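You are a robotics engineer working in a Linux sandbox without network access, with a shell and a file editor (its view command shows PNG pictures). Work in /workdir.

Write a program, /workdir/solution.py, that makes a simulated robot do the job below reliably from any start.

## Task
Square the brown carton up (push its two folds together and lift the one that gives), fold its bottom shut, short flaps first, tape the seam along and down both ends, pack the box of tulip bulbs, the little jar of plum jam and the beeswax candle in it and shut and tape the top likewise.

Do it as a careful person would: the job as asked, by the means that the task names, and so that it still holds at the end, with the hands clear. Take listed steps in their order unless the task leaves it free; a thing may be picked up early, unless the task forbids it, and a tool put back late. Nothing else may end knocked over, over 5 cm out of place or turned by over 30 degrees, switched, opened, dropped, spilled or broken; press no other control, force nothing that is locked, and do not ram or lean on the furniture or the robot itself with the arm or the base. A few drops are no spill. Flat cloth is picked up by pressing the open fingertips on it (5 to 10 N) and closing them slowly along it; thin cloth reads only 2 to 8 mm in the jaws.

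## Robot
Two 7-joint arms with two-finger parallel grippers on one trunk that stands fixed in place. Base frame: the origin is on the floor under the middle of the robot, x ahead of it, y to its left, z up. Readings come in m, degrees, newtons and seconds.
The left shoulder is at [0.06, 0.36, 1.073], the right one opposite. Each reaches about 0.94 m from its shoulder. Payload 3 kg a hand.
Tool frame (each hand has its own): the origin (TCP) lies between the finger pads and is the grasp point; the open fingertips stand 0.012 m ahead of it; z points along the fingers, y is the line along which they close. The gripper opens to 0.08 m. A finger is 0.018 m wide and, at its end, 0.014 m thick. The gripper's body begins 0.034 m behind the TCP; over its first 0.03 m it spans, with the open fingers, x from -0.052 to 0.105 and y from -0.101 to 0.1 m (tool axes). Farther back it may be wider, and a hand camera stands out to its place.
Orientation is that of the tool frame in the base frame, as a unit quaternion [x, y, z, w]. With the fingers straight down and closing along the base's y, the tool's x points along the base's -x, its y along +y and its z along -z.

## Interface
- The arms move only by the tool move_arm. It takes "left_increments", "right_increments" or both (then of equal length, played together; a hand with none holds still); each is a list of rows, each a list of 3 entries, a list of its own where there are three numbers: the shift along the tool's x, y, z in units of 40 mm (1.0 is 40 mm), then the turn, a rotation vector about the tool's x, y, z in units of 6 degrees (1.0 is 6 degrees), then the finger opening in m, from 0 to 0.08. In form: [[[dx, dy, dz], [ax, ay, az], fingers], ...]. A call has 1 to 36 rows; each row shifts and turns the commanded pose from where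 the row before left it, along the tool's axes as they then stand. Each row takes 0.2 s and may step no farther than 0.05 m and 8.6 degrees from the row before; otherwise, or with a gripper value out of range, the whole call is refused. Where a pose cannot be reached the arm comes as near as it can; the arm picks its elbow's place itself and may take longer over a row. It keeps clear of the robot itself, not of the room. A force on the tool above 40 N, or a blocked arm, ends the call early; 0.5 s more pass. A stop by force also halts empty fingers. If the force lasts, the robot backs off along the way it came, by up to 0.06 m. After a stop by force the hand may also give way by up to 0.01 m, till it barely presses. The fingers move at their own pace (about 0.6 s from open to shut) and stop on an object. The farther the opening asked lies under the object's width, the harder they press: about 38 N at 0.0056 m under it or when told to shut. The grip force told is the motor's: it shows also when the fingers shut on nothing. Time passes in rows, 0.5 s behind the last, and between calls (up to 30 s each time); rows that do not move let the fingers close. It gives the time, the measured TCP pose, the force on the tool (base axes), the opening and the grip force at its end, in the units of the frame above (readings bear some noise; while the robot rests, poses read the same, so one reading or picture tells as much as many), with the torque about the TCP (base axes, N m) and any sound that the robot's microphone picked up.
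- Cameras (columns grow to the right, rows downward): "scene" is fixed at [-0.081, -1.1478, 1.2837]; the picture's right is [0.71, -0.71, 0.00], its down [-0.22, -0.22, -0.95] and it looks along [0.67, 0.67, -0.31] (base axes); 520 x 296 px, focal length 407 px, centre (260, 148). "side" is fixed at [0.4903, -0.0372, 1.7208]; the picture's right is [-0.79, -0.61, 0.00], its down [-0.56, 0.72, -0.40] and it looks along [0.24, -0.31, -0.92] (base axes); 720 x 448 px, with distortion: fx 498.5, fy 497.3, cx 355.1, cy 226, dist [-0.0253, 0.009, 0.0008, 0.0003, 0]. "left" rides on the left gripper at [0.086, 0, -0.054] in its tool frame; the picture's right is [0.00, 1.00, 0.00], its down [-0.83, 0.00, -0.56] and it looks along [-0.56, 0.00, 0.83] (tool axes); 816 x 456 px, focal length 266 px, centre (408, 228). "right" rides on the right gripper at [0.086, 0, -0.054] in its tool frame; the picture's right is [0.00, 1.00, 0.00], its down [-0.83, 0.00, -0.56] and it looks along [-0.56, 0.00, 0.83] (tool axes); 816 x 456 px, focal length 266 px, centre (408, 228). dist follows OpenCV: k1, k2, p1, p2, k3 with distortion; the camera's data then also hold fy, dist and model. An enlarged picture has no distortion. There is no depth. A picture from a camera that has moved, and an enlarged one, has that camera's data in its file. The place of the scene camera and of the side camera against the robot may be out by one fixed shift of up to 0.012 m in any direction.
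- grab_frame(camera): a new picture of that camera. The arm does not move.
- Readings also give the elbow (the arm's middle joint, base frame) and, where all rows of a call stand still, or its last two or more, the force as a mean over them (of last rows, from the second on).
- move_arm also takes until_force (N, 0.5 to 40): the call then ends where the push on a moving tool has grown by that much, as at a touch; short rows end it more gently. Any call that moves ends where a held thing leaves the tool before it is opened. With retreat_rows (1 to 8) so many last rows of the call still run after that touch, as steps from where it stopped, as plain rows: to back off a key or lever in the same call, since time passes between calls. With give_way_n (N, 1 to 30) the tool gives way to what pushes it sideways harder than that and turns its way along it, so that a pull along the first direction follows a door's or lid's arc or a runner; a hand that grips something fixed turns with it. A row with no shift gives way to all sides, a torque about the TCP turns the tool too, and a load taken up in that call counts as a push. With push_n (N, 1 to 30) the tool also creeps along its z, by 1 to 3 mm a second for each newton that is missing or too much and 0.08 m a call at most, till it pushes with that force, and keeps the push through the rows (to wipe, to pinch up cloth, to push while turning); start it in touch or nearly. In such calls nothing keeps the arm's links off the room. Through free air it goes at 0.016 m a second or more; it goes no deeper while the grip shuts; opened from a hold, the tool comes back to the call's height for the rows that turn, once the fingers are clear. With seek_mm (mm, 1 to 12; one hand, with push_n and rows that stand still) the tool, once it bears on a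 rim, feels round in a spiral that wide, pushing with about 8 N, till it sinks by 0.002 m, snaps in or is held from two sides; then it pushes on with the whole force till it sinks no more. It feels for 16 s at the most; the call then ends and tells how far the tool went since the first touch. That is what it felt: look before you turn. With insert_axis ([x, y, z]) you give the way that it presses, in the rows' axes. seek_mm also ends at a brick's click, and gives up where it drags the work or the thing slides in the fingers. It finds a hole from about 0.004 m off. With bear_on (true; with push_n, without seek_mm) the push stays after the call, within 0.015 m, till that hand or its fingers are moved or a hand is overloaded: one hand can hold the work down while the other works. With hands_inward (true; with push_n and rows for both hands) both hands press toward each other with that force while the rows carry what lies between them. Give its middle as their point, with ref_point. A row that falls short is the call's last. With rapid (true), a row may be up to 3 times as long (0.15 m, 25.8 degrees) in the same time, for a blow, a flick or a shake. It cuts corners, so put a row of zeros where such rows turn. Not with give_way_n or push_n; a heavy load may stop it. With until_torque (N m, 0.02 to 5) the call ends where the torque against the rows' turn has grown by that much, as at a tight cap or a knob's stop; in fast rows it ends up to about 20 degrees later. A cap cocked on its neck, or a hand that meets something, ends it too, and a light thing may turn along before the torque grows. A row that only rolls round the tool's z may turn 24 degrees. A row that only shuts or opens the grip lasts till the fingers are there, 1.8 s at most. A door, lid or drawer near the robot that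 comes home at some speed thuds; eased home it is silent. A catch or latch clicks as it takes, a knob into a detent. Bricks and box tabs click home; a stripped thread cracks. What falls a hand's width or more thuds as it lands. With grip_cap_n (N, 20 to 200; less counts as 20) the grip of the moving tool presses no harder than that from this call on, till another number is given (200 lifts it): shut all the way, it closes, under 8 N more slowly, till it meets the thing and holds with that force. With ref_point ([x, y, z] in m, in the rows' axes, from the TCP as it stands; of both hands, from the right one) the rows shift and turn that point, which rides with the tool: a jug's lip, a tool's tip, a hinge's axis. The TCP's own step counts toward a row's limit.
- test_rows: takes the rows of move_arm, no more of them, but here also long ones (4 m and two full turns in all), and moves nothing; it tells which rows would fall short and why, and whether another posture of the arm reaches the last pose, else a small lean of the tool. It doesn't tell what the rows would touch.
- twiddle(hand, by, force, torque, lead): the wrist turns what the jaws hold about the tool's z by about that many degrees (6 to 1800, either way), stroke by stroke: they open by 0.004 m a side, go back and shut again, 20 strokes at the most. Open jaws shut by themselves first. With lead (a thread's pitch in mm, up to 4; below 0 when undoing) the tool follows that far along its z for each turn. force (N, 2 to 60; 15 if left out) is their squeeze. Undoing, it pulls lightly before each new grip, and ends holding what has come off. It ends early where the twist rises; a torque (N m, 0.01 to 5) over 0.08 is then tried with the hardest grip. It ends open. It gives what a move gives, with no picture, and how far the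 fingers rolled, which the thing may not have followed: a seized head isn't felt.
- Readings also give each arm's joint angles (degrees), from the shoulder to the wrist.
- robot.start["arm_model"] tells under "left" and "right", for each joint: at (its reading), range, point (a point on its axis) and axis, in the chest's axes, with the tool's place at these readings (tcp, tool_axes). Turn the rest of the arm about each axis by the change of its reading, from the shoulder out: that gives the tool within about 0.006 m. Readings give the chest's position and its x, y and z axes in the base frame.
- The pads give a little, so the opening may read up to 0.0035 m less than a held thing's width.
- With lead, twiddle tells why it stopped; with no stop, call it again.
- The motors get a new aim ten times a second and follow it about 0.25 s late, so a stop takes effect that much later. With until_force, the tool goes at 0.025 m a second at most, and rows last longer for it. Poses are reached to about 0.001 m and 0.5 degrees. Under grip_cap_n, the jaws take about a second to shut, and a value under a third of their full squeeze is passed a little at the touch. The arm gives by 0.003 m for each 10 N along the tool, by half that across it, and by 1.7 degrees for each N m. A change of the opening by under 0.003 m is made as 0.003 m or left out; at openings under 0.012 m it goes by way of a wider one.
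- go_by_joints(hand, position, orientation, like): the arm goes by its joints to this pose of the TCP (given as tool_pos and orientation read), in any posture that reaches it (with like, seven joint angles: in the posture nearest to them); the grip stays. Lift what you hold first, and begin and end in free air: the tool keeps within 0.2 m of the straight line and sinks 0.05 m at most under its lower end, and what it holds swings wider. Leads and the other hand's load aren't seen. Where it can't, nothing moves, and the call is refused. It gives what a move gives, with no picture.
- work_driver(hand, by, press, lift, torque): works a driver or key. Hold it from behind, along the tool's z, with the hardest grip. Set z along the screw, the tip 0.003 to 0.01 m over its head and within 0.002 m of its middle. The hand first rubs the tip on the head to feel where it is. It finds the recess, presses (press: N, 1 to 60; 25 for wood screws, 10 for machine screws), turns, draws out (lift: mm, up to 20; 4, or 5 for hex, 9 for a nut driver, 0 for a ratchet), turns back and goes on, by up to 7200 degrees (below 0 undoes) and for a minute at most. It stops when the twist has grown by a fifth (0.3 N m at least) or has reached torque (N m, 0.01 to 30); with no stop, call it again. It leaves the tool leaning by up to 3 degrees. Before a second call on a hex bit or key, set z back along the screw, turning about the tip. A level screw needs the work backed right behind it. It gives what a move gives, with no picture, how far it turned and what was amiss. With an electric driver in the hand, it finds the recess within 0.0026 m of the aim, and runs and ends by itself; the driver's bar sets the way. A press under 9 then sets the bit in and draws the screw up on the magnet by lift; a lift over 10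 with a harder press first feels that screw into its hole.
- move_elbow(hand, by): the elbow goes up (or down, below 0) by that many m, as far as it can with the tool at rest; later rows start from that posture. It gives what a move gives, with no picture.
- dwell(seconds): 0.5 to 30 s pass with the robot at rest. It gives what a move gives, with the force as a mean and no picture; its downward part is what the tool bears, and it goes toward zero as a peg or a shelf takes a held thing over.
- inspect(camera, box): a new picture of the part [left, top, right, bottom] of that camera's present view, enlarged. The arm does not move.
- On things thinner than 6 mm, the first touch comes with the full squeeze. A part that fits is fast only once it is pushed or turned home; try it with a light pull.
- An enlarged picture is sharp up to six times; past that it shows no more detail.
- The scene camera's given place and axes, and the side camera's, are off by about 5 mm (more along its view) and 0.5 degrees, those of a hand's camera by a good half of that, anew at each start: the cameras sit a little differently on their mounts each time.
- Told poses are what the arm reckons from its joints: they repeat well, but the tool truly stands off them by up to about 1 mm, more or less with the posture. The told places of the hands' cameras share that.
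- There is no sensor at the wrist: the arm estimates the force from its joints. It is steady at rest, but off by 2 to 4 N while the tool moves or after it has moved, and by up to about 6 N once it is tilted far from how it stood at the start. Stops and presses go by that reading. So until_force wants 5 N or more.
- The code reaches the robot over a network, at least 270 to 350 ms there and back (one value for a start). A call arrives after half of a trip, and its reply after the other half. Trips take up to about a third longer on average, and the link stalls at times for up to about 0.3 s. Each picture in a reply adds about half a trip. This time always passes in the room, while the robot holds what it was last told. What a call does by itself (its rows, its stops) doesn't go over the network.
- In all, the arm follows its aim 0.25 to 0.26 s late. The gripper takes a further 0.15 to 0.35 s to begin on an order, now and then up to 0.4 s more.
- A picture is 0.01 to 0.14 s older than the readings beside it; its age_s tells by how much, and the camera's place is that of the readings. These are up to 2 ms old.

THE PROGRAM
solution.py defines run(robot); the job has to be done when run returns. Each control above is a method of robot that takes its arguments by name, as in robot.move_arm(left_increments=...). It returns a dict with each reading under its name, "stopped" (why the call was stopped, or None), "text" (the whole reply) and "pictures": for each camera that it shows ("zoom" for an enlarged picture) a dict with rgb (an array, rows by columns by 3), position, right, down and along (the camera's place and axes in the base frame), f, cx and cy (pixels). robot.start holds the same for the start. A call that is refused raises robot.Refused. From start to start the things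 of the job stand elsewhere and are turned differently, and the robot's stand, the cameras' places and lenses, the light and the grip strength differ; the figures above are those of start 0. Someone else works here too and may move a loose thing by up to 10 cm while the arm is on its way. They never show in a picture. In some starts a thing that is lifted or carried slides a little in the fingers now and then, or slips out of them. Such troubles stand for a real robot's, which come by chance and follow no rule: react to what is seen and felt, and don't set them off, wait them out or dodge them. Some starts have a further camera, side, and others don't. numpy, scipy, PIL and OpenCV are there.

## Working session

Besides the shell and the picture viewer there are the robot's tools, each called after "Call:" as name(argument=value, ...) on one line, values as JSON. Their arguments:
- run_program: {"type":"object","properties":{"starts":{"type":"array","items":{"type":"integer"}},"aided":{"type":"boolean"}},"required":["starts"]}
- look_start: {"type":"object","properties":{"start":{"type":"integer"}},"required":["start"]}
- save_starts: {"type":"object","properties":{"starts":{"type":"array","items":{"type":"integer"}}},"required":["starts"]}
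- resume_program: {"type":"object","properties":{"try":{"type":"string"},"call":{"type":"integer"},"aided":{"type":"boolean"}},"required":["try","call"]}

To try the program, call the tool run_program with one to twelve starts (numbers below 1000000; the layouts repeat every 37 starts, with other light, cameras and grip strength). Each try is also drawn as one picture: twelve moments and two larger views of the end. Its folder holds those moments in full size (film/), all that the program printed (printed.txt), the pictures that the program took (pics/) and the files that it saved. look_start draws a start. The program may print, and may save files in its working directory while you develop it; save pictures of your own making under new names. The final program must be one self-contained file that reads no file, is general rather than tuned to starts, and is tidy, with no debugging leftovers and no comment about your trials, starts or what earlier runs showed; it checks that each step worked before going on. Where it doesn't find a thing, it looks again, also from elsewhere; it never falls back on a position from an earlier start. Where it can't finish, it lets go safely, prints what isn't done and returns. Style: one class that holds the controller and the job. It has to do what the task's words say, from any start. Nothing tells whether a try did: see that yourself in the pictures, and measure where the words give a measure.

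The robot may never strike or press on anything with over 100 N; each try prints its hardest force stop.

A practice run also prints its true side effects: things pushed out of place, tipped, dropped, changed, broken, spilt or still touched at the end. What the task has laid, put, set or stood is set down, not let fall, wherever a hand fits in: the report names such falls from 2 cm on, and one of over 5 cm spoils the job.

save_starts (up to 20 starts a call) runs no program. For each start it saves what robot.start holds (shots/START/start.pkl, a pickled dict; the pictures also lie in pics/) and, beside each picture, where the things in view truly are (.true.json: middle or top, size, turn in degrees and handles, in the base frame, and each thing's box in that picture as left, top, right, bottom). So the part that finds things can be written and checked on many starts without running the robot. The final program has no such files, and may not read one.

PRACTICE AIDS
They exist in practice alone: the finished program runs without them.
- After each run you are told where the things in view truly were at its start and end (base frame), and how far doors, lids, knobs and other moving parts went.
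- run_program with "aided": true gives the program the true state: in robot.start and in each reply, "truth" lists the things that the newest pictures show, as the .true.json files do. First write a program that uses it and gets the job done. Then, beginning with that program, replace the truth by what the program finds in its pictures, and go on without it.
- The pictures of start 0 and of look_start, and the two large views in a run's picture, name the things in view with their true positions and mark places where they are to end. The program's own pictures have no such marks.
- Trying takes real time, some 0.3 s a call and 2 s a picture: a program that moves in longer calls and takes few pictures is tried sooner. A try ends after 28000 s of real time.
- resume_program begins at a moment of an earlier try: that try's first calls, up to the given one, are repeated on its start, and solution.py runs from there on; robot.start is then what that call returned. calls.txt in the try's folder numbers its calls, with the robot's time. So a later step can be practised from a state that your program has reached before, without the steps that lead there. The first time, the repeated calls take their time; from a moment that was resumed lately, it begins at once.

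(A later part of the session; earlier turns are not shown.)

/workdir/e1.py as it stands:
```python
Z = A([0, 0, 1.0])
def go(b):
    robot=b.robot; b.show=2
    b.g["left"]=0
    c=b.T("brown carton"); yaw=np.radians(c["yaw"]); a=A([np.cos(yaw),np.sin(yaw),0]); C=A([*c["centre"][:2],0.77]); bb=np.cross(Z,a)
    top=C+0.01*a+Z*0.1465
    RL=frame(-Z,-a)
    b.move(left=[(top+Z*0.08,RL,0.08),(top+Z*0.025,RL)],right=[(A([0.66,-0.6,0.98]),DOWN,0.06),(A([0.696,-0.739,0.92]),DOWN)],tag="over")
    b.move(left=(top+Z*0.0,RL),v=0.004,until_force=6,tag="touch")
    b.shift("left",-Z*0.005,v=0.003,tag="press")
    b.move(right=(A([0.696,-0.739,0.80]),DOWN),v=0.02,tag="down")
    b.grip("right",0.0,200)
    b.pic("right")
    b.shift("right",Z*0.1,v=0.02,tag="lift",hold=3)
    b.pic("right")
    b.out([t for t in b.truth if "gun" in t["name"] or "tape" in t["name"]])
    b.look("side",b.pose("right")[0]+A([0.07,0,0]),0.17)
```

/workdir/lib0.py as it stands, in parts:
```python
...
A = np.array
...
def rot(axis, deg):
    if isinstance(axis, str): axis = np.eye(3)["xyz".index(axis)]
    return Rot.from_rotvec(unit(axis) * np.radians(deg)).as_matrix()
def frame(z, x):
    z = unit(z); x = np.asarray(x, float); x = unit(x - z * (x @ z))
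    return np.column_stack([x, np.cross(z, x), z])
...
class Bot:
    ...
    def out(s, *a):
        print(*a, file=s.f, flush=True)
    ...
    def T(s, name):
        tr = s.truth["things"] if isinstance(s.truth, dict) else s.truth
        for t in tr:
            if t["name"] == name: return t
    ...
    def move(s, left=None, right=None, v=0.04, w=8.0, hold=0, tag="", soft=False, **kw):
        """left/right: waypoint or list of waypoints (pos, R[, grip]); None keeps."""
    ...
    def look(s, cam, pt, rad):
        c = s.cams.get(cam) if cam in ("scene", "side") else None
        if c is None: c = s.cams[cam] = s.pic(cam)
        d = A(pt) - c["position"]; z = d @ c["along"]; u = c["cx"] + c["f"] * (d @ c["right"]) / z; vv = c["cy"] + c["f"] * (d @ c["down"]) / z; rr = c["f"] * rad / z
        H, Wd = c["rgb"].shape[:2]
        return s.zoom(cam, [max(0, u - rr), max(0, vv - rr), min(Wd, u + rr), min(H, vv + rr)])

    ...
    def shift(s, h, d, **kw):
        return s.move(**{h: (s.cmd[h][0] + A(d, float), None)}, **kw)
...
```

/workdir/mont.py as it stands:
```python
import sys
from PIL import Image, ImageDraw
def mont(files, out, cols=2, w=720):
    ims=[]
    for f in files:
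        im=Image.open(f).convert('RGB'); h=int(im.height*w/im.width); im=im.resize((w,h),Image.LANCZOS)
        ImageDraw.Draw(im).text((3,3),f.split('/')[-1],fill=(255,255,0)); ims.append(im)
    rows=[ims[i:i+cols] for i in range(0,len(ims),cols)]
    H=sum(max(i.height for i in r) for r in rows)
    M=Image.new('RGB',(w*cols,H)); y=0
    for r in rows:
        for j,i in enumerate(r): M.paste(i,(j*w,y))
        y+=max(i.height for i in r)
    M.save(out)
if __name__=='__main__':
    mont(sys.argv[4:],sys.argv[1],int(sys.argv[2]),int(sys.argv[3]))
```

Call:
resume_program(try="020_start0", call=49, aided=true)

```text
start 0: the program ran to its end; ended at 117 s after 2 calls; force stops 0; side effects: none; picture: runs/021_start0/film.png
truly, at the start (base frame, m): brown carton middle [0.69, -0.28, 0.772], turned -90.0 degrees; box of tulip bulbs middle [0.597, -0.059, 0.791], turned 96.0 degrees; brown carton inside top [0.648, -0.28, 0.843], turned -90.0 degrees; little jar of plum jam middle [0.69, -0.595, 0.804], turned -90.0 degrees; beeswax candle middle [0.73, -0.1, 0.797], turned -90.0 degrees; brown carton back bottom flap middle [0.607, -0.42, 0.781], turned to 0.0 degrees (shut 90.0, open 0.0); brown carton right bottom flap middle [0.611, -0.45, 0.774], turned to -0.0 degrees (shut 90.0, open 0.0); brown carton left bottom flap middle [0.611, -0.25, 0.778], turned to 0.0 degrees (shut 90.0, open 0.0); brown carton front bottom flap middle [0.607, -0.28, 0.772], turned to 0.0 degrees (shut 90.0, open 0.0); brown carton left wall middle [0.69, -0.25, 0.778], turned to 2.0 degrees (shut 90.0, open 0.0); brown carton back wall middle [0.69, -0.42, 0.781], turned to 178.0 degrees (shut 90.0, open 0.0); brown carton right wall middle [0.69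, -0.45, 0.774], turned to 2.0 degrees (shut 90.0, open 0.0)
truly, at the end (base frame, m): brown carton middle [0.687, -0.199, 0.772], turned -99.0 degrees; box of tulip bulbs middle [0.58, 0.09, 0.791], turned 96.0 degrees; little jar of plum jam middle [0.569, -0.621, 0.804], turned -90.0 degrees; beeswax candle middle [0.76, 0.09, 0.797], turned -80.0 degrees; brown carton back wall middle [0.685, -0.209, 0.915], turned to 94.1 degrees (shut 90.0, open 0.0); brown carton back bottom flap middle [0.602, -0.196, 0.915], turned to 0.0 degrees (shut 90.0, open 0.0); brown carton back top flap middle [0.768, -0.222, 0.915], turned to 0.0 degrees (shut 90.0, open 0.0); brown carton left wall middle [0.702, -0.104, 0.844], turned to 85.9 degrees (shut 90.0, open 0.0); brown carton left bottom flap middle [0.623, -0.091, 0.844], turned to 0.0 degrees (shut 90.0, open 0.0); brown carton left top flap middle [0.781, -0.116, 0.844], turned to 0.0 degrees (shut 90.0, open 0.0); brown carton right wall middle [0.67, -0.305, 0.843], turned to 85.9 degrees (shut 90.0, open 0.0); brown carton right bottom flap middle [0.591, -0.292, 0.843], turned to -0.0 degrees (shut 90.0, open 0.0); brown carton right top flap middle [0.749, -0.317, 0.843], turned to -0.0 degrees (shut 90.0, open 0.0); brown carton front bottom flap middle [0.604, -0.186, 0.772], turned to 0.0 degrees (shut 90.0, open 0.0); brown carton front top flap middle [0.77, -0.213, 0.772], turned to 0.0 degrees (shut 90.0, open 0.0); teal tape gun middle [0.731, -0.725, 0.799], turned 0.0 degrees
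truly, parts that move: brown carton back bottom flap turns from 90 (shut) to 0 (open) degrees: 0 at the start, 0 to 0 on the way, 0 at the end; brown carton right bottom flap turns from 90 (shut) to 0 (open) degrees: -0 at the start, -0 to -0 on the way, -0 at the end; brown carton left bottom flap turns from 90 (shut) to 0 (open) degrees: 0 at the start, 0 to 0 on the way, 0 at the end; brown carton front bottom flap turns from 90 (shut) to 0 (open) degrees: 0 at the start, 0 to 0 on the way, 0 at the end; brown carton left wall turns from 90 (shut) to 0 (open) degrees: 2 at the start, 2 to 135 on the way, 85.9 at the end; brown carton back wall turns from 90 (shut) to 0 (open) degrees: 178 at the start, 45 to 178 on the way, 94.1 at the end; brown carton right wall turns from 90 (shut) to 0 (open) degrees: 2 at the start, 2 to 135 on the way, 85.9 at the end; brown carton left top flap turns from 90 (shut) to 0 (open) degrees: 0 at the start, 0 to 0 on the way, 0 at the end
```

```bash
cd /workdir; ./lg 's/b\[LRFB.*//' 600; d=$(ls -d runs/* | tail -1); ls $d/pics; python mont.py tmp/m.png 2 700 $d/pics/*.png
```

```text
02:57
runs/021_start0
#1 t116 over |L p(694 -151 1009) e(8 58 68)/10.7 F(-1.0 0.1 0.0) T(0.1 0.0 -0.1) g80.0 |R p(659 -546 980) e(-37 193 60)/14.7 F(0.2 1.0 -0.5) T(-0.1 0.1 0.0) g59.7 TXT left hand out of reach, approached as far as the arm can: row 5 (row 5: the arm is stretched; short by 0.008 m and 1.0 degrees) >> ton(687 -199 772) y-99.0 t0 gun(731 -725 799) y0.0 t0 wall 86 
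ABORT over [32.2, 64.8, 15.4, 27.7, -4.7, 82.8, -60.2] [-20.4, 21.0, -0.3, 103.5, 16.1, 60.6, -26.8]
074_side.json
074_side.png
```

View /workdir/tmp/m.png

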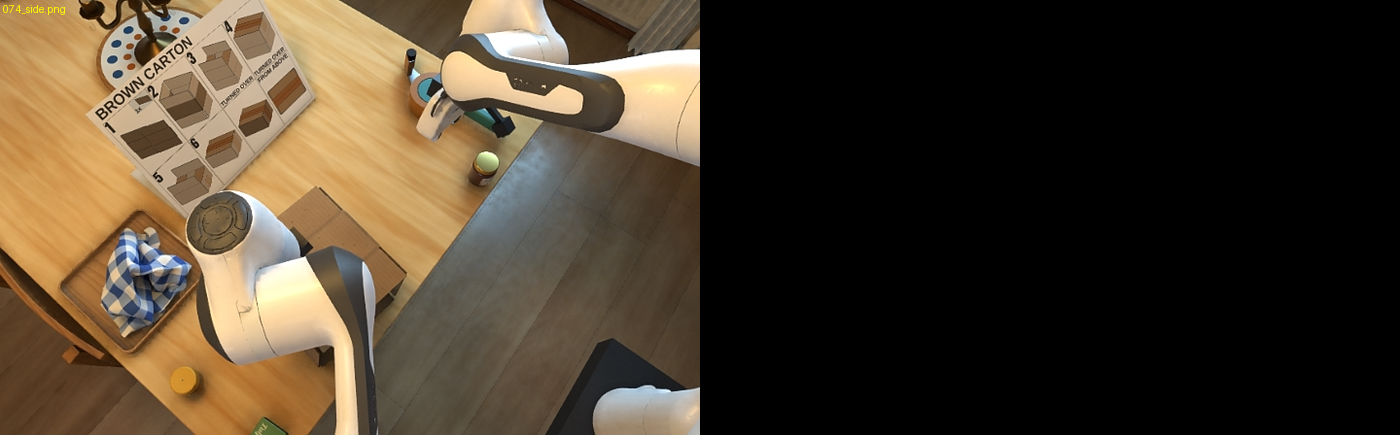

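```bash
cd /workdir; sed -i 's|RL=frame(-Z,-a)|RL=frame(-Z*np.cos(0.5)+a*np.sin(0.5),-a); top=top-a*0.04+Z*0.003|' e1.py; cat lib0.py e1.py > solution.py
```

```text
(no output)
```

Call:
resume_program(try="020_start0", call=49, aided=true)

```text
start 0: the program ran to its end; ended at 130 s after 10 calls; force stops 0; side effects: pc carton back is still touched; pc carton back bottom is still touched; pc carton back top is still touched; pc gun is still touched; picture: runs/022_start0/film.png
truly, at the start (base frame, m): brown carton middle [0.69, -0.28, 0.772], turned -90.0 degrees; box of tulip bulbs middle [0.597, -0.059, 0.791], turned 96.0 degrees; brown carton inside top [0.648, -0.28, 0.843], turned -90.0 degrees; little jar of plum jam middle [0.69, -0.595, 0.804], turned -90.0 degrees; beeswax candle middle [0.73, -0.1, 0.797], turned -90.0 degrees; brown carton back bottom flap middle [0.607, -0.42, 0.781], turned to 0.0 degrees (shut 90.0, open 0.0); brown carton right bottom flap middle [0.611, -0.45, 0.774], turned to -0.0 degrees (shut 90.0, open 0.0); brown carton left bottom flap middle [0.611, -0.25, 0.778], turned to 0.0 degrees (shut 90.0, open 0.0); brown carton front bottom flap middle [0.607, -0.28, 0.772], turned to 0.0 degrees (shut 90.0, open 0.0); brown carton left wall middle [0.69, -0.25, 0.778], turned to 2.0 degrees (shut 90.0, open 0.0); brown carton back wall middle [0.69, -0.42, 0.781], turned to 178.0 degrees (shut 90.0, open 0.0); brown carton right wall middle [0.69, -0.45, 0.774], turned to 2.0 degrees (shut 90.0, open 0.0)
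truly, at the end (base frame, m): brown carton middle [0.687, -0.199, 0.772], turned -99.0 degrees; box of tulip bulbs middle [0.58, 0.09, 0.791], turned 96.0 degrees; little jar of plum jam middle [0.569, -0.621, 0.804], turned -90.0 degrees; beeswax candle middle [0.76, 0.09, 0.797], turned -80.0 degrees; brown carton back wall middle [0.685, -0.211, 0.915], turned to 94.8 degrees (shut 90.0, open 0.0); teal tape gun middle [0.73, -0.723, 0.899], turned 0.0 degrees; brown carton back top flap middle [0.768, -0.224, 0.915], turned to 0.0 degrees (shut 90.0, open 0.0); brown carton back bottom flap middle [0.602, -0.197, 0.915], turned to 0.0 degrees (shut 90.0, open 0.0); brown carton left wall middle [0.702, -0.104, 0.844], turned to 85.2 degrees (shut 90.0, open 0.0); brown carton left top flap middle [0.781, -0.117, 0.844], turned to 0.0 degrees (shut 90.0, open 0.0); brown carton left bottom flap middle [0.623, -0.092, 0.844], turned to 0.0 degrees (shut 90.0, open 0.0); brown carton right wall middle [0.67, -0.306, 0.843], turned to 85.2 degrees (shut 90.0, open 0.0); brown carton right top flap middle [0.749, -0.318, 0.843], turned to -0.0 degrees (shut 90.0, open 0.0); brown carton right bottom flap middle [0.591, -0.293, 0.843], turned to -0.0 degrees (shut 90.0, open 0.0); brown carton front bottom flap middle [0.604, -0.186, 0.772], turned to 0.1 degrees (shut 90.0, open 0.0); light swift arm middle [0.602, -0.525, 0.679], turned -90.0 degrees
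truly, parts that move: brown carton back bottom flap turns from 90 (shut) to 0 (open) degrees: 0 at the start, 0 to 0 on the way, 0 at the end; brown carton right bottom flap turns from 90 (shut) to 0 (open) degrees: -0 at the start, -0 to -0 on the way, -0 at the end; brown carton left bottom flap turns from 90 (shut) to 0 (open) degrees: 0 at the start, 0 to 0 on the way, 0 at the end; brown carton front bottom flap turns from 90 (shut) to 0 (open) degrees: 0 at the start, 0 to 0.1 on the way, 0.1 at the end; brown carton left wall turns from 90 (shut) to 0 (open) degrees: 2 at the start, 2 to 85.9 on the way, 85.2 at the end; brown carton back wall turns from 90 (shut) to 0 (open) degrees: 178 at the start, 94.1 to 178 on the way, 94.8 at the end; brown carton right wall turns from 90 (shut) to 0 (open) degrees: 2 at the start, 2 to 85.9 on the way, 85.2 at the end; brown carton right top flap turns from 90 (shut) to 0 (open) degrees: -0 at the start, -0 to -0 on the way, -0 at the end
```

```bash
cd /workdir; ./lg 's/b\[LRFB.*//' 600; d=$(ls -d runs/* | tail -1); ls $d/pics; python mont.py tmp/m.png 2 700 $d/pics/*.png
```

```text
02:58
runs/022_start0
#1 t118 over |L p(692 -169 945) e(1 0 0) F(-0.3 -1.5 0.0) T(0.1 0.0 -0.1) g80.0 |R p(697 -738 921) e(1 0 1) F(0.7 -1.0 -1.4) T(0.1 0.2 0.1) g59.7 >> ton(687 -199 772) y-99.0 t0 gun(731 -725 799) y0.0 t0 wall 86 
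#2 t120 touch |L p(692 -170 932) e(1 -0 12) F(0.3 -0.2 0.6) T(0.0 0.1 -0.1) g80.0 STOP row 6 (left hand): the force on the tool changed by as much as w >> ton(687 -199 772) y-99.0 t0 gun(731 -725 799) y0.0 t0 wall 86 
#3 t121 press |L p(692 -170 932) e(-0 -1 5) F(-2.2 -0.2 7.5) T(0.0 0.2 -0.1) g80.0 >> ton(687 -199 772) y-99.0 t0 gun(731 -725 799) y0.0 t0 wall 85 
#4 t124 down |R p(695 -740 800) e(-1 -1 -0) F(0.5 0.9 0.5) T(-0.1 0.2 0.1) g59.7 >> ton(687 -199 772) y-99.0 t0 gun(731 -725 799) y0.0 t0 wall 85 
#5 t126 grip |R p(695 -740 800) e(-1 -1 -0) F(1.0 1.6 -0.6) T(-0.1 0.4 0.2) g22.1 >> ton(687 -199 772) y-99.0 t0 gun(730 -723 799) y0.0 t0 wall 85 
#7 t129 lift |R p(695 -739 899) e(-1 -0 -1) F(0.5 -0.6 -3.7) T(-0.1 0.3 0.2) g22.1 >> ton(687 -199 772) y-99.0 t0 gun(729 -722 898) y0.0 t0 wall 85 
[{'name': 'teal tape gun', 'centre': [0.73, -0.723, 0.899], 'size': [0.307, 0.125, 0.058], 'yaw': 0.0, 'tilt': 0, 'foot_top_z': [0.87, 0.929], 'handles': [[0.636, -0.74, 0.899]]}]
081_right.json
081_right.png
083_right.json
083_right.png
084_side.json
084_side.png
085_zoom.json
085_zoom.png
```

View /workdir/tmp/m.png

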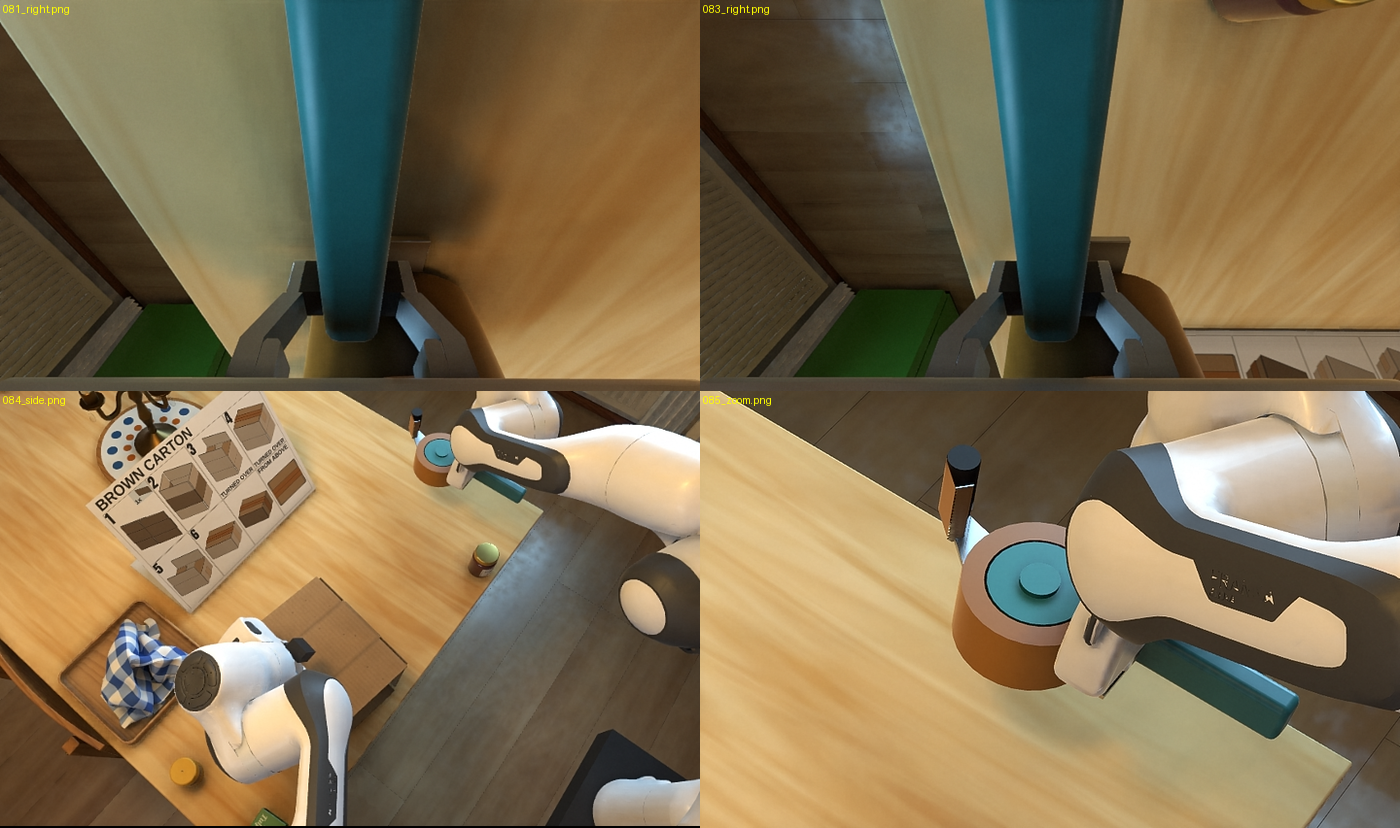

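```bash
cd /workdir; tail -3 runs/022_start0/calls.txt; cat > e1.py <<'E'
Z = A([0, 0, 1.0])
RT=A([-0.175,-0.033,0])
def go(b):
    robot=b.robot; b.show=2
    b.g["left"]=0.08; b.g["right"]=0; b.cmd["left"]=(b.cmd["left"][0]-Z*0.005,b.cmd["left"][1])
    c=b.T("brown carton"); yaw=np.radians(c["yaw"]); a=A([np.cos(yaw),np.sin(yaw),0]); C=A([*c["centre"][:2],0.77]); bb=np.cross(Z,a)
    def gp(s,off,phi=0):
        P=C+(0.1+0.008+0.012+off)*a+bb*s+Z*0.097; R=rot("z",-phi)@frame(-Z,a)
        return P-R@RT,R
    b.shift("right",Z*0.03)
    p,R=gp(-0.035,0.04)
    b.move(right=[(p+Z*0.06,R),(p,R)],tag="near")
    b.move(right=gp(-0.035,0.012),v=0.01,tag="near",hold=2)
    for off in (0.008,0.004,0.002,0.0,-0.002,-0.004):
        b.move(right=gp(-0.035,off),v=0.002,tag="off%g"%off,hold=2)
    b.look("side",C+0.11*a+Z*0.1,0.1)
    for s in (-0.02,0,0.02,0.04):
        b.move(right=gp(s,-0.004),v=0.005,tag="s%g"%s,hold=2)
    b.look("side",C+0.11*a+Z*0.1,0.1)
    b.look("scene",C+0.11*a+Z*0.1,0.1)
    b.out([t for t in b.truth if "gun" in t["name"] or "tape" in t["name"]])
E
cat lib0.py e1.py > solution.py
```

```text
57 129.2 s grab_frame
58 129.6 s grab_frame
59 130.1 s inspect
```

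Call:
resume_program(try="022_start0", call=56, aided=true)

```text
start 0: the program ran to its end; ended at 154 s after 18 calls; force stops 0; side effects: pc carton back is still touched; pc carton back bottom is still touched; pc carton back top is still touched; pc gun is still touched; picture: runs/023_start0/film.png
truly, at the start (base frame, m): brown carton middle [0.69, -0.28, 0.772], turned -90.0 degrees; box of tulip bulbs middle [0.597, -0.059, 0.791], turned 96.0 degrees; brown carton inside top [0.648, -0.28, 0.843], turned -90.0 degrees; little jar of plum jam middle [0.69, -0.595, 0.804], turned -90.0 degrees; beeswax candle middle [0.73, -0.1, 0.797], turned -90.0 degrees; brown carton back bottom flap middle [0.607, -0.42, 0.781], turned to 0.0 degrees (shut 90.0, open 0.0); brown carton right bottom flap middle [0.611, -0.45, 0.774], turned to -0.0 degrees (shut 90.0, open 0.0); brown carton left bottom flap middle [0.611, -0.25, 0.778], turned to 0.0 degrees (shut 90.0, open 0.0); brown carton front bottom flap middle [0.607, -0.28, 0.772], turned to 0.0 degrees (shut 90.0, open 0.0); brown carton left wall middle [0.69, -0.25, 0.778], turned to 2.0 degrees (shut 90.0, open 0.0); brown carton back wall middle [0.69, -0.42, 0.781], turned to 178.0 degrees (shut 90.0, open 0.0); brown carton right wall middle [0.69, -0.45, 0.774], turned to 2.0 degrees (shut 90.0, open 0.0)
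truly, at the end (base frame, m): brown carton middle [0.689, -0.195, 0.772], turned -98.0 degrees; box of tulip bulbs middle [0.58, 0.09, 0.791], turned 96.0 degrees; little jar of plum jam middle [0.569, -0.621, 0.804], turned -90.0 degrees; beeswax candle middle [0.76, 0.09, 0.797], turned -80.0 degrees; brown carton back wall middle [0.688, -0.203, 0.915], turned to 93.5 degrees (shut 90.0, open 0.0); teal tape gun middle [0.638, -0.453, 0.867], turned 81.0 degrees; brown carton back top flap middle [0.771, -0.215, 0.915], turned to 0.0 degrees (shut 90.0, open 0.0); brown carton back bottom flap middle [0.605, -0.191, 0.915], turned to 0.0 degrees (shut 90.0, open 0.0); brown carton left wall middle [0.703, -0.098, 0.844], turned to 86.6 degrees (shut 90.0, open 0.0); brown carton left top flap middle [0.782, -0.11, 0.844], turned to 0.0 degrees (shut 90.0, open 0.0); brown carton left bottom flap middle [0.624, -0.087, 0.844], turned to 0.0 degrees (shut 90.0, open 0.0); brown carton right wall middle [0.674, -0.3, 0.843], turned to 86.6 degrees (shut 90.0, open 0.0); brown carton right top flap middle [0.753, -0.311, 0.843], turned to -0.0 degrees (shut 90.0, open 0.0); brown carton right bottom flap middle [0.595, -0.288, 0.843], turned to -0.0 degrees (shut 90.0, open 0.0); brown carton front bottom flap middle [0.606, -0.183, 0.772], turned to 0.1 degrees (shut 90.0, open 0.0); light swift arm middle [0.602, -0.525, 0.679], turned -90.0 degrees
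truly, parts that move: brown carton back bottom flap turns from 90 (shut) to 0 (open) degrees: 0 at the start, 0 to 0 on the way, 0 at the end; brown carton right bottom flap turns from 90 (shut) to 0 (open) degrees: -0 at the start, -0 to -0 on the way, -0 at the end; brown carton left bottom flap turns from 90 (shut) to 0 (open) degrees: 0 at the start, 0 to 0 on the way, 0 at the end; brown carton front bottom flap turns from 90 (shut) to 0 (open) degrees: 0 at the start, 0 to 0.1 on the way, 0.1 at the end; brown carton left wall turns from 90 (shut) to 0 (open) degrees: 2 at the start, 2 to 87.4 on the way, 86.6 at the end; brown carton back wall turns from 90 (shut) to 0 (open) degrees: 178 at the start, 92.6 to 178 on the way, 93.5 at the end; brown carton right wall turns from 90 (shut) to 0 (open) degrees: 2 at the start, 2 to 87.4 on the way, 86.6 at the end; brown carton right top flap turns from 90 (shut) to 0 (open) degrees: -0 at the start, -0 to -0 on the way, -0 at the end
```

```bash
cd /workdir; ./lg 's/b\[LRFB.*//' 600; d=$(ls -d runs/* | tail -1); ls $d/pics; python mont.py tmp/m.png 3 460 $d/pics/*.png
```

```text
03:00
runs/023_start0
#1 t130  |R p(695 -739 930) e(0 -0 0) F(-0.2 -0.7 -4.2) T(-0.0 0.2 0.1) g22.1 >> ton(687 -199 772) y-99.0 t0 gun(729 -723 929) y0.0 t0 wall 85 
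#2 t133 near |R p(569 -519 867) e(1 -0 0)/0.7 F(0.5 -1.6 -2.4) T(-0.2 0.1 0.2) g22.1 >> ton(687 -199 772) y-99.0 t0 gun(557 -483 866) y81.0 t1 wall 85 
#3 t135 near |R p(574 -492 868) e(2 -1 1) F(0.1 -2.3 -4.4) T(-0.0 -0.0 0.2) g22.1 >> ton(687 -199 772) y-99.0 t0 gun(562 -456 867) y81.0 t0 wall 85 
#4 t137 off0.008 |R p(574 -488 868) e(2 -1 1) F(1.0 -1.9 -2.4) T(-0.1 0.0 0.2) g22.1 >> ton(687 -199 772) y-99.0 t0 gun(563 -452 867) y81.0 t0 wall 85 
#5 t138 off0.004 |R p(574 -485 868) e(1 -1 1) F(0.7 -4.7 -4.8) T(-0.1 0.1 -0.0) g22.1 >> ton(687 -199 772) y-99.0 t0 gun(563 -448 867) y81.0 t0 wall 86 
#6 t140 off0.002 |R p(575 -484 868) e(1 -2 1) F(0.0 -6.8 -4.2) T(-0.0 0.1 0.0) g22.1 >> ton(687 -199 772) y-99.0 t0 gun(563 -447 867) y81.0 t0 wall 86 
#7 t141 off0 |R p(574 -482 868) e(1 -3 1)/0.7 F(-1.5 -10.0 -5.3) T(-0.0 0.0 -0.0) g22.1 >> ton(687 -199 772) y-99.0 t0 gun(563 -446 867) y80.0 t0 wall 86 
#8 t143 off-0.002 |R p(576 -480 868) e(1 -3 1)/0.7 F(-1.2 -7.1 -4.7) T(-0.2 0.1 0.0) g22.1 >> ton(688 -198 772) y-99.0 t0 gun(564 -444 867) y80.0 t0 wall 87 
#9 t144 off-0.004 |R p(575 -479 868) e(1 -3 1)/0.9 F(-1.2 -7.0 -5.1) T(-0.2 0.0 -0.0) g22.1 >> ton(688 -197 772) y-99.0 t0 gun(564 -442 867) y80.0 t0 wall 87 
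#12 t147 s-0.02 |R p(590 -481 867) e(1 -3 0)/0.6 F(-3.7 -5.8 -5.1) T(-0.5 -0.1 -0.0) g22.1 >> ton(688 -197 772) y-100.0 t0 gun(579 -444 866) y80.0 t0 wall 87 
#13 t149 s0 |R p(610 -484 868) e(1 -3 1) F(-2.8 -6.4 -4.1) T(-0.4 -0.1 -0.0) g22.1 >> ton(688 -197 772) y-99.0 t0 gun(599 -448 867) y80.0 t0 wall 87 
#14 t151 s0.02 |R p(629 -486 868) e(1 -2 1) F(-2.1 -5.4 -4.0) T(-0.3 -0.0 0.1) g22.1 >> ton(689 -195 772) y-98.0 t0 gun(618 -450 867) y81.0 t0 wall 87 
#15 t153 s0.04 |R p(650 -489 868) e(1 -2 1) F(-1.6 -4.0 -5.2) T(-0.4 -0.0 0.1) g22.1 >> ton(689 -195 772) y-98.0 t0 gun(638 -453 867) y81.0 t0 wall 87 
[{'name': 'teal tape gun', 'centre': [0.638, -0.453, 0.867], 'size': [0.307, 0.125, 0.058], 'yaw': 81.0, 'tilt': 0, 'foot_top_z': [0.837, 0.897], 'handles': [[0.64, -0.548, 0.867]]}]
095_side.json
095_side.png
096_zoom.json
096_zoom.png
102_zoom.json
102_zoom.png
103_scene.json
103_scene.png
104_zoom.json
104_zoom.png
```

View /workdir/tmp/m.png

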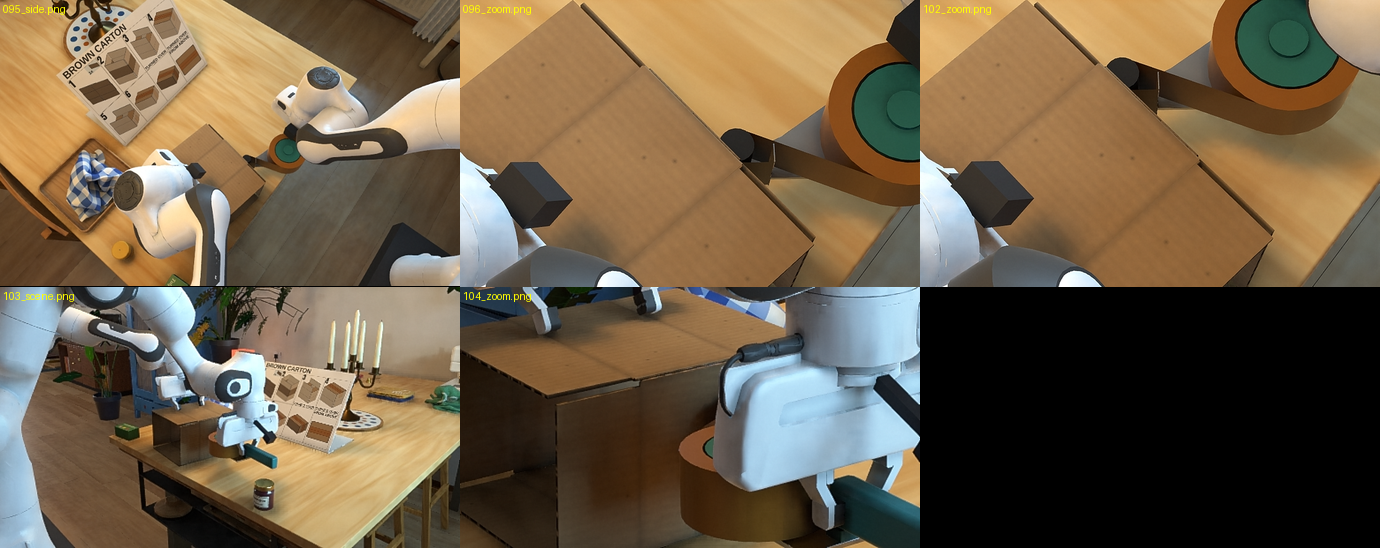

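```bash
cd /workdir; tail -4 runs/023_start0/calls.txt; cat > e1.py <<'E'
Z = A([0, 0, 1.0])
RT=A([-0.175,-0.033,0])
def go(b):
    robot=b.robot; b.show=2
    b.g["left"]=0.08; b.g["right"]=0; b.cmd["left"]=(b.cmd["left"][0]-Z*0.005,b.cmd["left"][1])
    c=b.T("brown carton"); yaw=np.radians(c["yaw"]); a=A([np.cos(yaw),np.sin(yaw),0]); C=A([*c["centre"][:2],0.77]); bb=np.cross(Z,a)
    for i in range(3):
        b.shift("right",a*0.01+bb*0.02,v=0.005,hold=2)
    b.look("side",C+0.11*a+Z*0.1+bb*0.03,0.1)
    b.look("scene",C+0.11*a+Z*0.1,0.1)
    b.out([t["name"] for t in b.truth])
E
cat lib0.py e1.py > solution.py
```

```text
71 152.6 s move_arm
72 152.9 s inspect
73 153.4 s grab_frame
74 153.8 s inspect
```

Call:
resume_program(try="023_start0", call=71, aided=true)

```text
start 0: the program ran to its end; ended at 161 s after 7 calls; force stops 0; side effects: pc carton back is still touched; pc carton back bottom is still touched; pc carton back top is still touched; pc gun is still touched; picture: runs/024_start0/film.png
truly, at the start (base frame, m): brown carton middle [0.69, -0.28, 0.772], turned -90.0 degrees; box of tulip bulbs middle [0.597, -0.059, 0.791], turned 96.0 degrees; brown carton inside top [0.648, -0.28, 0.843], turned -90.0 degrees; little jar of plum jam middle [0.69, -0.595, 0.804], turned -90.0 degrees; beeswax candle middle [0.73, -0.1, 0.797], turned -90.0 degrees; brown carton back bottom flap middle [0.607, -0.42, 0.781], turned to 0.0 degrees (shut 90.0, open 0.0); brown carton right bottom flap middle [0.611, -0.45, 0.774], turned to -0.0 degrees (shut 90.0, open 0.0); brown carton left bottom flap middle [0.611, -0.25, 0.778], turned to 0.0 degrees (shut 90.0, open 0.0); brown carton front bottom flap middle [0.607, -0.28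, 0.772], turned to 0.0 degrees (shut 90.0, open 0.0); brown carton left wall middle [0.69, -0.25, 0.778], turned to 2.0 degrees (shut 90.0, open 0.0); brown carton back wall middle [0.69, -0.42, 0.781], turned to 178.0 degrees (shut 90.0, open 0.0); brown carton right wall middle [0.69, -0.45, 0.774], turned to 2.0 degrees (shut 90.0, open 0.0)
truly, at the end (base frame, m): brown carton middle [0.689, -0.195, 0.772], turned -99.0 degrees; box of tulip bulbs middle [0.58, 0.09, 0.791], turned 96.0 degrees; little jar of plum jam middle [0.569, -0.621, 0.804], turned -90.0 degrees; beeswax candle middle [0.76, 0.09, 0.797], turned -80.0 degrees; brown carton back wall middle [0.687, -0.205, 0.915], turned to 94.1 degrees (shut 90.0, open 0.0); teal tape gun middle [0.693, -0.491, 0.867], turned 81.0 degrees; brown carton back top flap middle [0.77, -0.217, 0.915], turned to 0.0 degrees (shut 90.0, open 0.0); brown carton back bottom flap middle [0.604, -0.192, 0.915], turned to 0.0 degrees (shut 90.0, open 0.0); brown carton left wall middle [0.703, -0.099, 0.844], turned to 85.9 degrees (shut 90.0, open 0.0); brown carton left top flap middle [0.782, -0.111, 0.844], turned to 0.0 degrees (shut 90.0, open 0.0); brown carton left bottom flap middle [0.624, -0.087, 0.844], turned to 0.0 degrees (shut 90.0, open 0.0); brown carton right wall middle [0.673, -0.3, 0.843], turned to 85.9 degrees (shut 90.0, open 0.0); brown carton right top flap middle [0.752, -0.312, 0.843], turned to -0.0 degrees (shut 90.0, open 0.0); brown carton right bottom flap middle [0.594, -0.289, 0.843], turned to -0.0 degrees (shut 90.0, open 0.0); brown carton front top flap middle [0.772, -0.207, 0.772], turned to 0.0 degrees (shut 90.0, open 0.0); brown carton front bottom flap middle [0.606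, -0.182, 0.772], turned to 0.1 degrees (shut 90.0, open 0.0)
truly, parts that move: brown carton back bottom flap turns from 90 (shut) to 0 (open) degrees: 0 at the start, 0 to 0 on the way, 0 at the end; brown carton right bottom flap turns from 90 (shut) to 0 (open) degrees: -0 at the start, -0 to -0 on the way, -0 at the end; brown carton left bottom flap turns from 90 (shut) to 0 (open) degrees: 0 at the start, 0 to 0 on the way, 0 at the end; brown carton front bottom flap turns from 90 (shut) to 0 (open) degrees: 0 at the start, 0 to 0.1 on the way, 0.1 at the end; brown carton left wall turns from 90 (shut) to 0 (open) degrees: 2 at the start, 2 to 87.4 on the way, 85.9 at the end; brown carton back wall turns from 90 (shut) to 0 (open) degrees: 178 at the start, 92.6 to 178 on the way, 94.1 at the end; brown carton right wall turns from 90 (shut) to 0 (open) degrees: 2 at the start, 2 to 87.4 on the way, 85.9 at the end; brown carton back top flap turns from 90 (shut) to 0 (open) degrees: 0 at the start, 0 to 0 on the way, 0 at the end
```

```bash
cd /workdir; ./lg 's/b\[LRFB.*//' 900; d=$(ls -d runs/* | tail -1); ls $d/pics; python mont.py tmp/m.png 2 700 $d/pics/*zoom.png
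```

```text
03:02
runs/024_start0
#1 t155  |R p(668 -501 867) e(-0 2 -1) F(-0.6 0.9 -4.2) T(-0.5 -0.0 0.2) g22.1 >> ton(689 -195 772) y-99.0 t0 gun(656 -464 867) y81.0 t0 wall 86 
#2 t157  |R p(686 -514 868) e(-0 1 -0) F(-0.6 1.9 -3.6) T(-0.5 0.1 0.2) g22.1 >> ton(689 -195 772) y-99.0 t0 gun(675 -478 867) y81.0 t0 wall 86 
#3 t159  |R p(704 -528 868) e(-0 1 -0) F(-0.8 0.5 -4.3) T(-0.4 0.0 0.2) g22.1 >> ton(689 -195 772) y-99.0 t0 gun(693 -491 867) y81.0 t0 wall 86 
['brown carton', 'box of tulip bulbs', 'little jar of plum jam', 'beeswax candle', 'brown carton back wall', 'teal tape gun', 'brown carton back top flap', 'brown carton back bottom flap', 'brown carton left wall', 'brown carton left top flap', 'brown carton left bottom flap', 'brown carton right wall', 'brown carton right top flap', 'brown carton right bottom flap', 'brown carton front top flap', 'brown carton front bottom flap']
108_side.json
108_side.png
109_zoom.json
109_zoom.png
110_scene.json
110_scene.png
111_zoom.json
111_zoom.png
```

View /workdir/tmp/m.png

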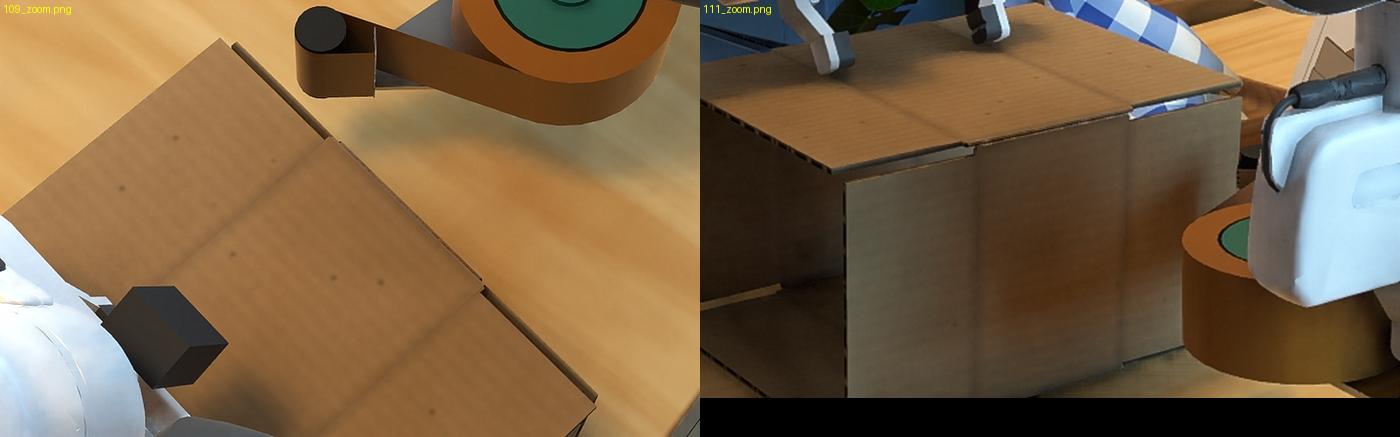

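```bash
cd /workdir; cat > e1.py <<'E'
Z = A([0, 0, 1.0])
RT=A([-0.175,-0.033,0])
def go(b):
    robot=b.robot; b.show=2
    b.g["left"]=0.08; b.g["right"]=0; b.cmd["left"]=(b.cmd["left"][0]-Z*0.005,b.cmd["left"][1])
    b.shift("left",-Z*0.005,v=0.003,hold=2)
    def gp(s,off,phi=0):
        P=C+(0.1+0.013+0.012+off)*a+bb*s+Z*0.097; R=rot(bb,-4)@rot("z",-phi)@frame(-Z,a)
        return P-R@RT,R
    for phi,s0,s1 in ((-35,-0.035,0.035),(30,-0.035,0.035),(0,0.035,-0.035)):
        c=b.T("brown carton"); yaw=np.radians(c["yaw"]); a=A([np.cos(yaw),np.sin(yaw),0]); C=A([*c["centre"][:2],0.77]); bb=np.cross(Z,a)
        b.move(right=[gp(s0,0.04,phi),gp(s0,0.012,phi)],v=0.02,tag="near%g"%phi,hold=1)
        b.move(right=gp(s0,-0.002,phi),v=0.003,tag="in",hold=2)
        b.move(right=gp(s0,-0.006,phi),v=0.003,tag="in",hold=4)
        b.move(right=gp(0,-0.006,phi),v=0.005,tag="mid",hold=1)
        b.move(right=gp(s1,-0.006,phi),v=0.005,tag="end",hold=1)
        b.move(right=gp(s1*2,0.025,phi),v=0.005,tag="off",hold=1)
        b.look("side",C+0.11*a+Z*0.1+bb*0.0,0.1)
E
cat lib0.py e1.py > solution.py
```

```text
(no output)
```

Call:
resume_program(try="024_start0", call=74, aided=true)

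```text
start 0: the program ran to its end; ended at 208 s after 23 calls; force stops 0; side effects: pc carton back is still touched; pc carton back bottom is still touched; pc carton back top is still touched; pc gun is still touched; picture: runs/025_start0/film.png
truly, at the start (base frame, m): brown carton middle [0.69, -0.28, 0.772], turned -90.0 degrees; box of tulip bulbs middle [0.597, -0.059, 0.791], turned 96.0 degrees; brown carton inside top [0.648, -0.28, 0.843], turned -90.0 degrees; little jar of plum jam middle [0.69, -0.595, 0.804], turned -90.0 degrees; beeswax candle middle [0.73, -0.1, 0.797], turned -90.0 degrees; brown carton back bottom flap middle [0.607, -0.42, 0.781], turned to 0.0 degrees (shut 90.0, open 0.0); brown carton right bottom flap middle [0.611, -0.45, 0.774], turned to -0.0 degrees (shut 90.0, open 0.0); brown carton left bottom flap middle [0.611, -0.25, 0.778], turned to 0.0 degrees (shut 90.0, open 0.0); brown carton front bottom flap middle [0.607, -0.28, 0.772], turned to 0.0 degrees (shut 90.0, open 0.0); brown carton left wall middle [0.69, -0.25, 0.778], turned to 2.0 degrees (shut 90.0, open 0.0); brown carton back wall middle [0.69, -0.42, 0.781], turned to 178.0 degrees (shut 90.0, open 0.0); brown carton right wall middle [0.69, -0.45, 0.774], turned to 2.0 degrees (shut 90.0, open 0.0)
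truly, at the end (base frame, m): brown carton middle [0.689, -0.193, 0.772], turned -99.0 degrees; box of tulip bulbs middle [0.58, 0.09, 0.791], turned 96.0 degrees; little jar of plum jam middle [0.569, -0.621, 0.804], turned -90.0 degrees; beeswax candle middle [0.76, 0.09, 0.797], turned -80.0 degrees; brown carton back wall middle [0.687, -0.205, 0.915], turned to 94.9 degrees (shut 90.0, open 0.0); teal tape gun middle [0.525, -0.463, 0.876], turned 81.0 degrees; brown carton back top flap middle [0.77, -0.217, 0.915], turned to 0.0 degrees (shut 90.0, open 0.0); brown carton back bottom flap middle [0.604, -0.192, 0.915], turned to 0.0 degrees (shut 90.0, open 0.0); brown carton left wall middle [0.703, -0.098, 0.844], turned to 85.2 degrees (shut 90.0, open 0.0); brown carton left top flap middle [0.782, -0.11, 0.844], turned to 0.0 degrees (shut 90.0, open 0.0); brown carton left bottom flap middle [0.624, -0.087, 0.844], turned to 0.0 degrees (shut 90.0, open 0.0); brown carton right wall middle [0.673, -0.3, 0.843], turned to 85.2 degrees (shut 90.0, open 0.0); brown carton right top flap middle [0.752, -0.312, 0.843], turned to -0.0 degrees (shut 90.0, open 0.0); brown carton right bottom flap middle [0.594, -0.288, 0.843], turned to -0.0 degrees (shut 90.0, open 0.0); brown carton front top flap middle [0.772, -0.206, 0.772], turned to 0.0 degrees (shut 90.0, open 0.0); brown carton front bottom flap middle [0.606, -0.181, 0.772], turned to 0.1 degrees (shut 90.0, open 0.0)
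truly, parts that move: brown carton back bottom flap turns from 90 (shut) to 0 (open) degrees: 0 at the start, 0 to 0 on the way, 0 at the end; brown carton right bottom flap turns from 90 (shut) to 0 (open) degrees: -0 at the start, -0 to -0 on the way, -0 at the end; brown carton left bottom flap turns from 90 (shut) to 0 (open) degrees: 0 at the start, 0 to 0 on the way, 0 at the end; brown carton front bottom flap turns from 90 (shut) to 0 (open) degrees: 0 at the start, 0 to 0.1 on the way, 0.1 at the end; brown carton left wall turns from 90 (shut) to 0 (open) degrees: 2 at the start, 2 to 86.7 on the way, 85.2 at the end; brown carton back wall turns from 90 (shut) to 0 (open) degrees: 178 at the start, 93.3 to 178 on the way, 94.9 at the end; brown carton right wall turns from 90 (shut) to 0 (open) degrees: 2 at the start, 2 to 86.7 on the way, 85.2 at the end; brown carton back top flap turns from 90 (shut) to 0 (open) degrees: 0 at the start, 0 to 0 on the way, 0 at the end
```

```bash
cd /workdir; ./lg 's/b\[LRFB.*//' 900; d=$(ls -d runs/* | tail -1); ls $d/pics; python mont.py tmp/m.png 3 460 $d/pics/*zoom.png
```

```text
03:05
runs/025_start0
#1 t161  |L p(693 -170 932) e(0 -0 10) F(-0.8 -0.8 14.1) T(0.2 0.2 0.0) g79.8 >> ton(689 -195 772) y-99.0 t0 gun(693 -491 867) y81.0 t0 wall 86 
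#2 t163 near-35 |R p(680 -496 878) e(0 0 -0) F(0.1 -1.3 -3.5) T(-0.1 -0.1 0.1) g22.1 >> ton(689 -195 772) y-99.0 t0 gun(650 -473 876) y116.0 t4 wall 86 
#3 t165 in |R p(683 -483 878) e(1 -1 -0) F(0.6 -5.4 -3.9) T(-0.1 -0.1 0.4) g22.1 >> ton(689 -195 772) y-99.0 t0 gun(652 -460 876) y116.0 t4 wall 86 
#4 t167 in |R p(683 -482 878) e(-0 -3 -0)/0.8 F(0.6 -9.1 -3.7) T(-0.0 -0.1 0.6) g22.1 >> ton(689 -195 772) y-99.0 t0 gun(652 -459 876) y117.0 t4 wall 87 
#5 t170 mid |R p(718 -487 878) e(0 -3 0)/0.9 F(-2.9 -5.2 -4.7) T(-0.4 -0.4 0.6) g22.1 >> ton(689 -195 772) y-99.0 t0 gun(687 -465 876) y117.0 t5 wall 86 
#6 t172 end |R p(752 -492 878) e(0 -3 -0)/0.9 F(-2.6 -5.1 -4.3) T(-0.3 -0.2 0.5) g22.1 >> ton(689 -195 772) y-99.0 t0 gun(722 -470 876) y117.0 t5 wall 86 
#7 t175 off |R p(782 -526 878) e(1 -0 -0) F(-1.5 0.5 -4.9) T(-0.3 -0.2 0.1) g22.1 >> ton(689 -195 772) y-99.0 t0 gun(752 -503 876) y116.0 t4 wall 86 
#10 t180 near30 |R p(498 -440 876) e(0 -0 -0) F(0.6 -1.4 -4.4) T(-0.2 0.2 0.1) g22.1 >> ton(689 -194 772) y-99.0 t0 gun(506 -403 873) y51.0 t5 wall 86 
#11 t183 in |R p(499 -427 876) e(-0 -1 -0) F(1.1 -3.2 -5.0) T(-0.2 0.3 -0.0) g22.1 >> ton(689 -194 772) y-99.0 t0 gun(508 -390 872) y51.0 t5 wall 86 
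#12 t185 in |R p(499 -424 876) e(-1 -3 0)/1.0 F(-1.0 -7.3 -4.4) T(-0.1 0.2 -0.4) g22.1 >> ton(689 -194 772) y-99.0 t0 gun(508 -387 873) y50.0 t5 wall 86 
#13 t187 mid |R p(534 -429 875) e(-1 -2 -1)/1.1 F(-1.1 -4.5 -4.8) T(-0.4 0.1 -0.4) g22.1 >> ton(689 -194 772) y-99.0 t0 gun(543 -392 872) y50.0 t5 wall 86 
#14 t190 end |R p(569 -435 876) e(-1 -2 -0)/0.9 F(-2.3 -5.1 -4.3) T(-0.2 -0.1 -0.4) g22.1 >> ton(689 -194 772) y-99.0 t0 gun(577 -398 872) y50.0 t5 wall 86 
#15 t192 off |R p(599 -469 877) e(0 -0 0) F(0.1 1.1 -3.9) T(-0.5 0.3 0.1) g22.1 >> ton(689 -194 772) y-99.0 t0 gun(608 -432 873) y51.0 t5 wall 85 
#17 t195 near0 |R p(643 -502 879) e(1 0 -0) F(0.6 -1.0 -3.8) T(-0.1 0.0 0.2) g22.1 >> ton(689 -194 772) y-99.0 t0 gun(631 -466 875) y81.0 t5 wall 85 
#18 t198 in |R p(644 -490 879) e(-0 -1 -0) F(0.0 -4.7 -4.4) T(-0.2 0.0 -0.1) g22.1 >> ton(689 -194 772) y-99.0 t0 gun(633 -454 875) y81.0 t5 wall 86 
#19 t200 in |R p(644 -488 879) e(-1 -4 -0) F(-0.1 -8.9 -3.7) T(-0.2 0.1 -0.2) g22.1 >> ton(689 -194 772) y-99.0 t0 gun(633 -452 875) y81.0 t5 wall 86 
#20 t202 mid |R p(610 -482 879) e(0 -4 -0)/1.0 F(2.1 -10.1 -5.2) T(-0.2 0.3 -0.4) g22.1 >> ton(689 -194 772) y-99.0 t0 gun(600 -446 875) y80.0 t6 wall 86 
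#21 t204 end |R p(576 -478 880) e(-0 -4 0)/0.8 F(1.4 -9.0 -5.3) T(-0.4 0.2 -0.2) g22.1 >> ton(689 -194 772) y-99.0 t0 gun(565 -441 875) y80.0 t6 wall 86 
#22 t207 off |R p(537 -499 880) e(0 -0 0) F(0.4 0.8 -4.3) T(-0.3 0.1 0.1) g22.1 >> ton(689 -193 772) y-99.0 t0 gun(525 -463 876) y81.0 t6 wall 85 
117_side.json
117_side.png
118_zoom.json
118_zoom.png
127_zoom.json
127_zoom.png
135_zoom.json
135_zoom.png
```

View /workdir/tmp/m.png

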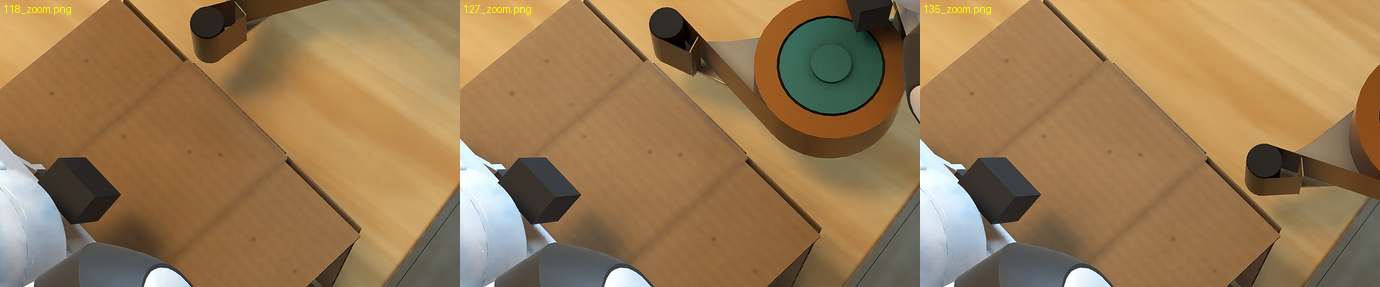

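```bash
cd /workdir; ls runs/025_start0/film; python -c "
from PIL import Image
im=Image.open('runs/025_start0/film.png'); print(im.size)"
```

```text
00_151s.png
01_159s.png
02_159s.png
03_170s.png
04_170s.png
05_180s.png
06_180s.png
07_193s.png
08_193s.png
09_204s.png
10_204s.png
11_208s.png
(1280, 1000)
```

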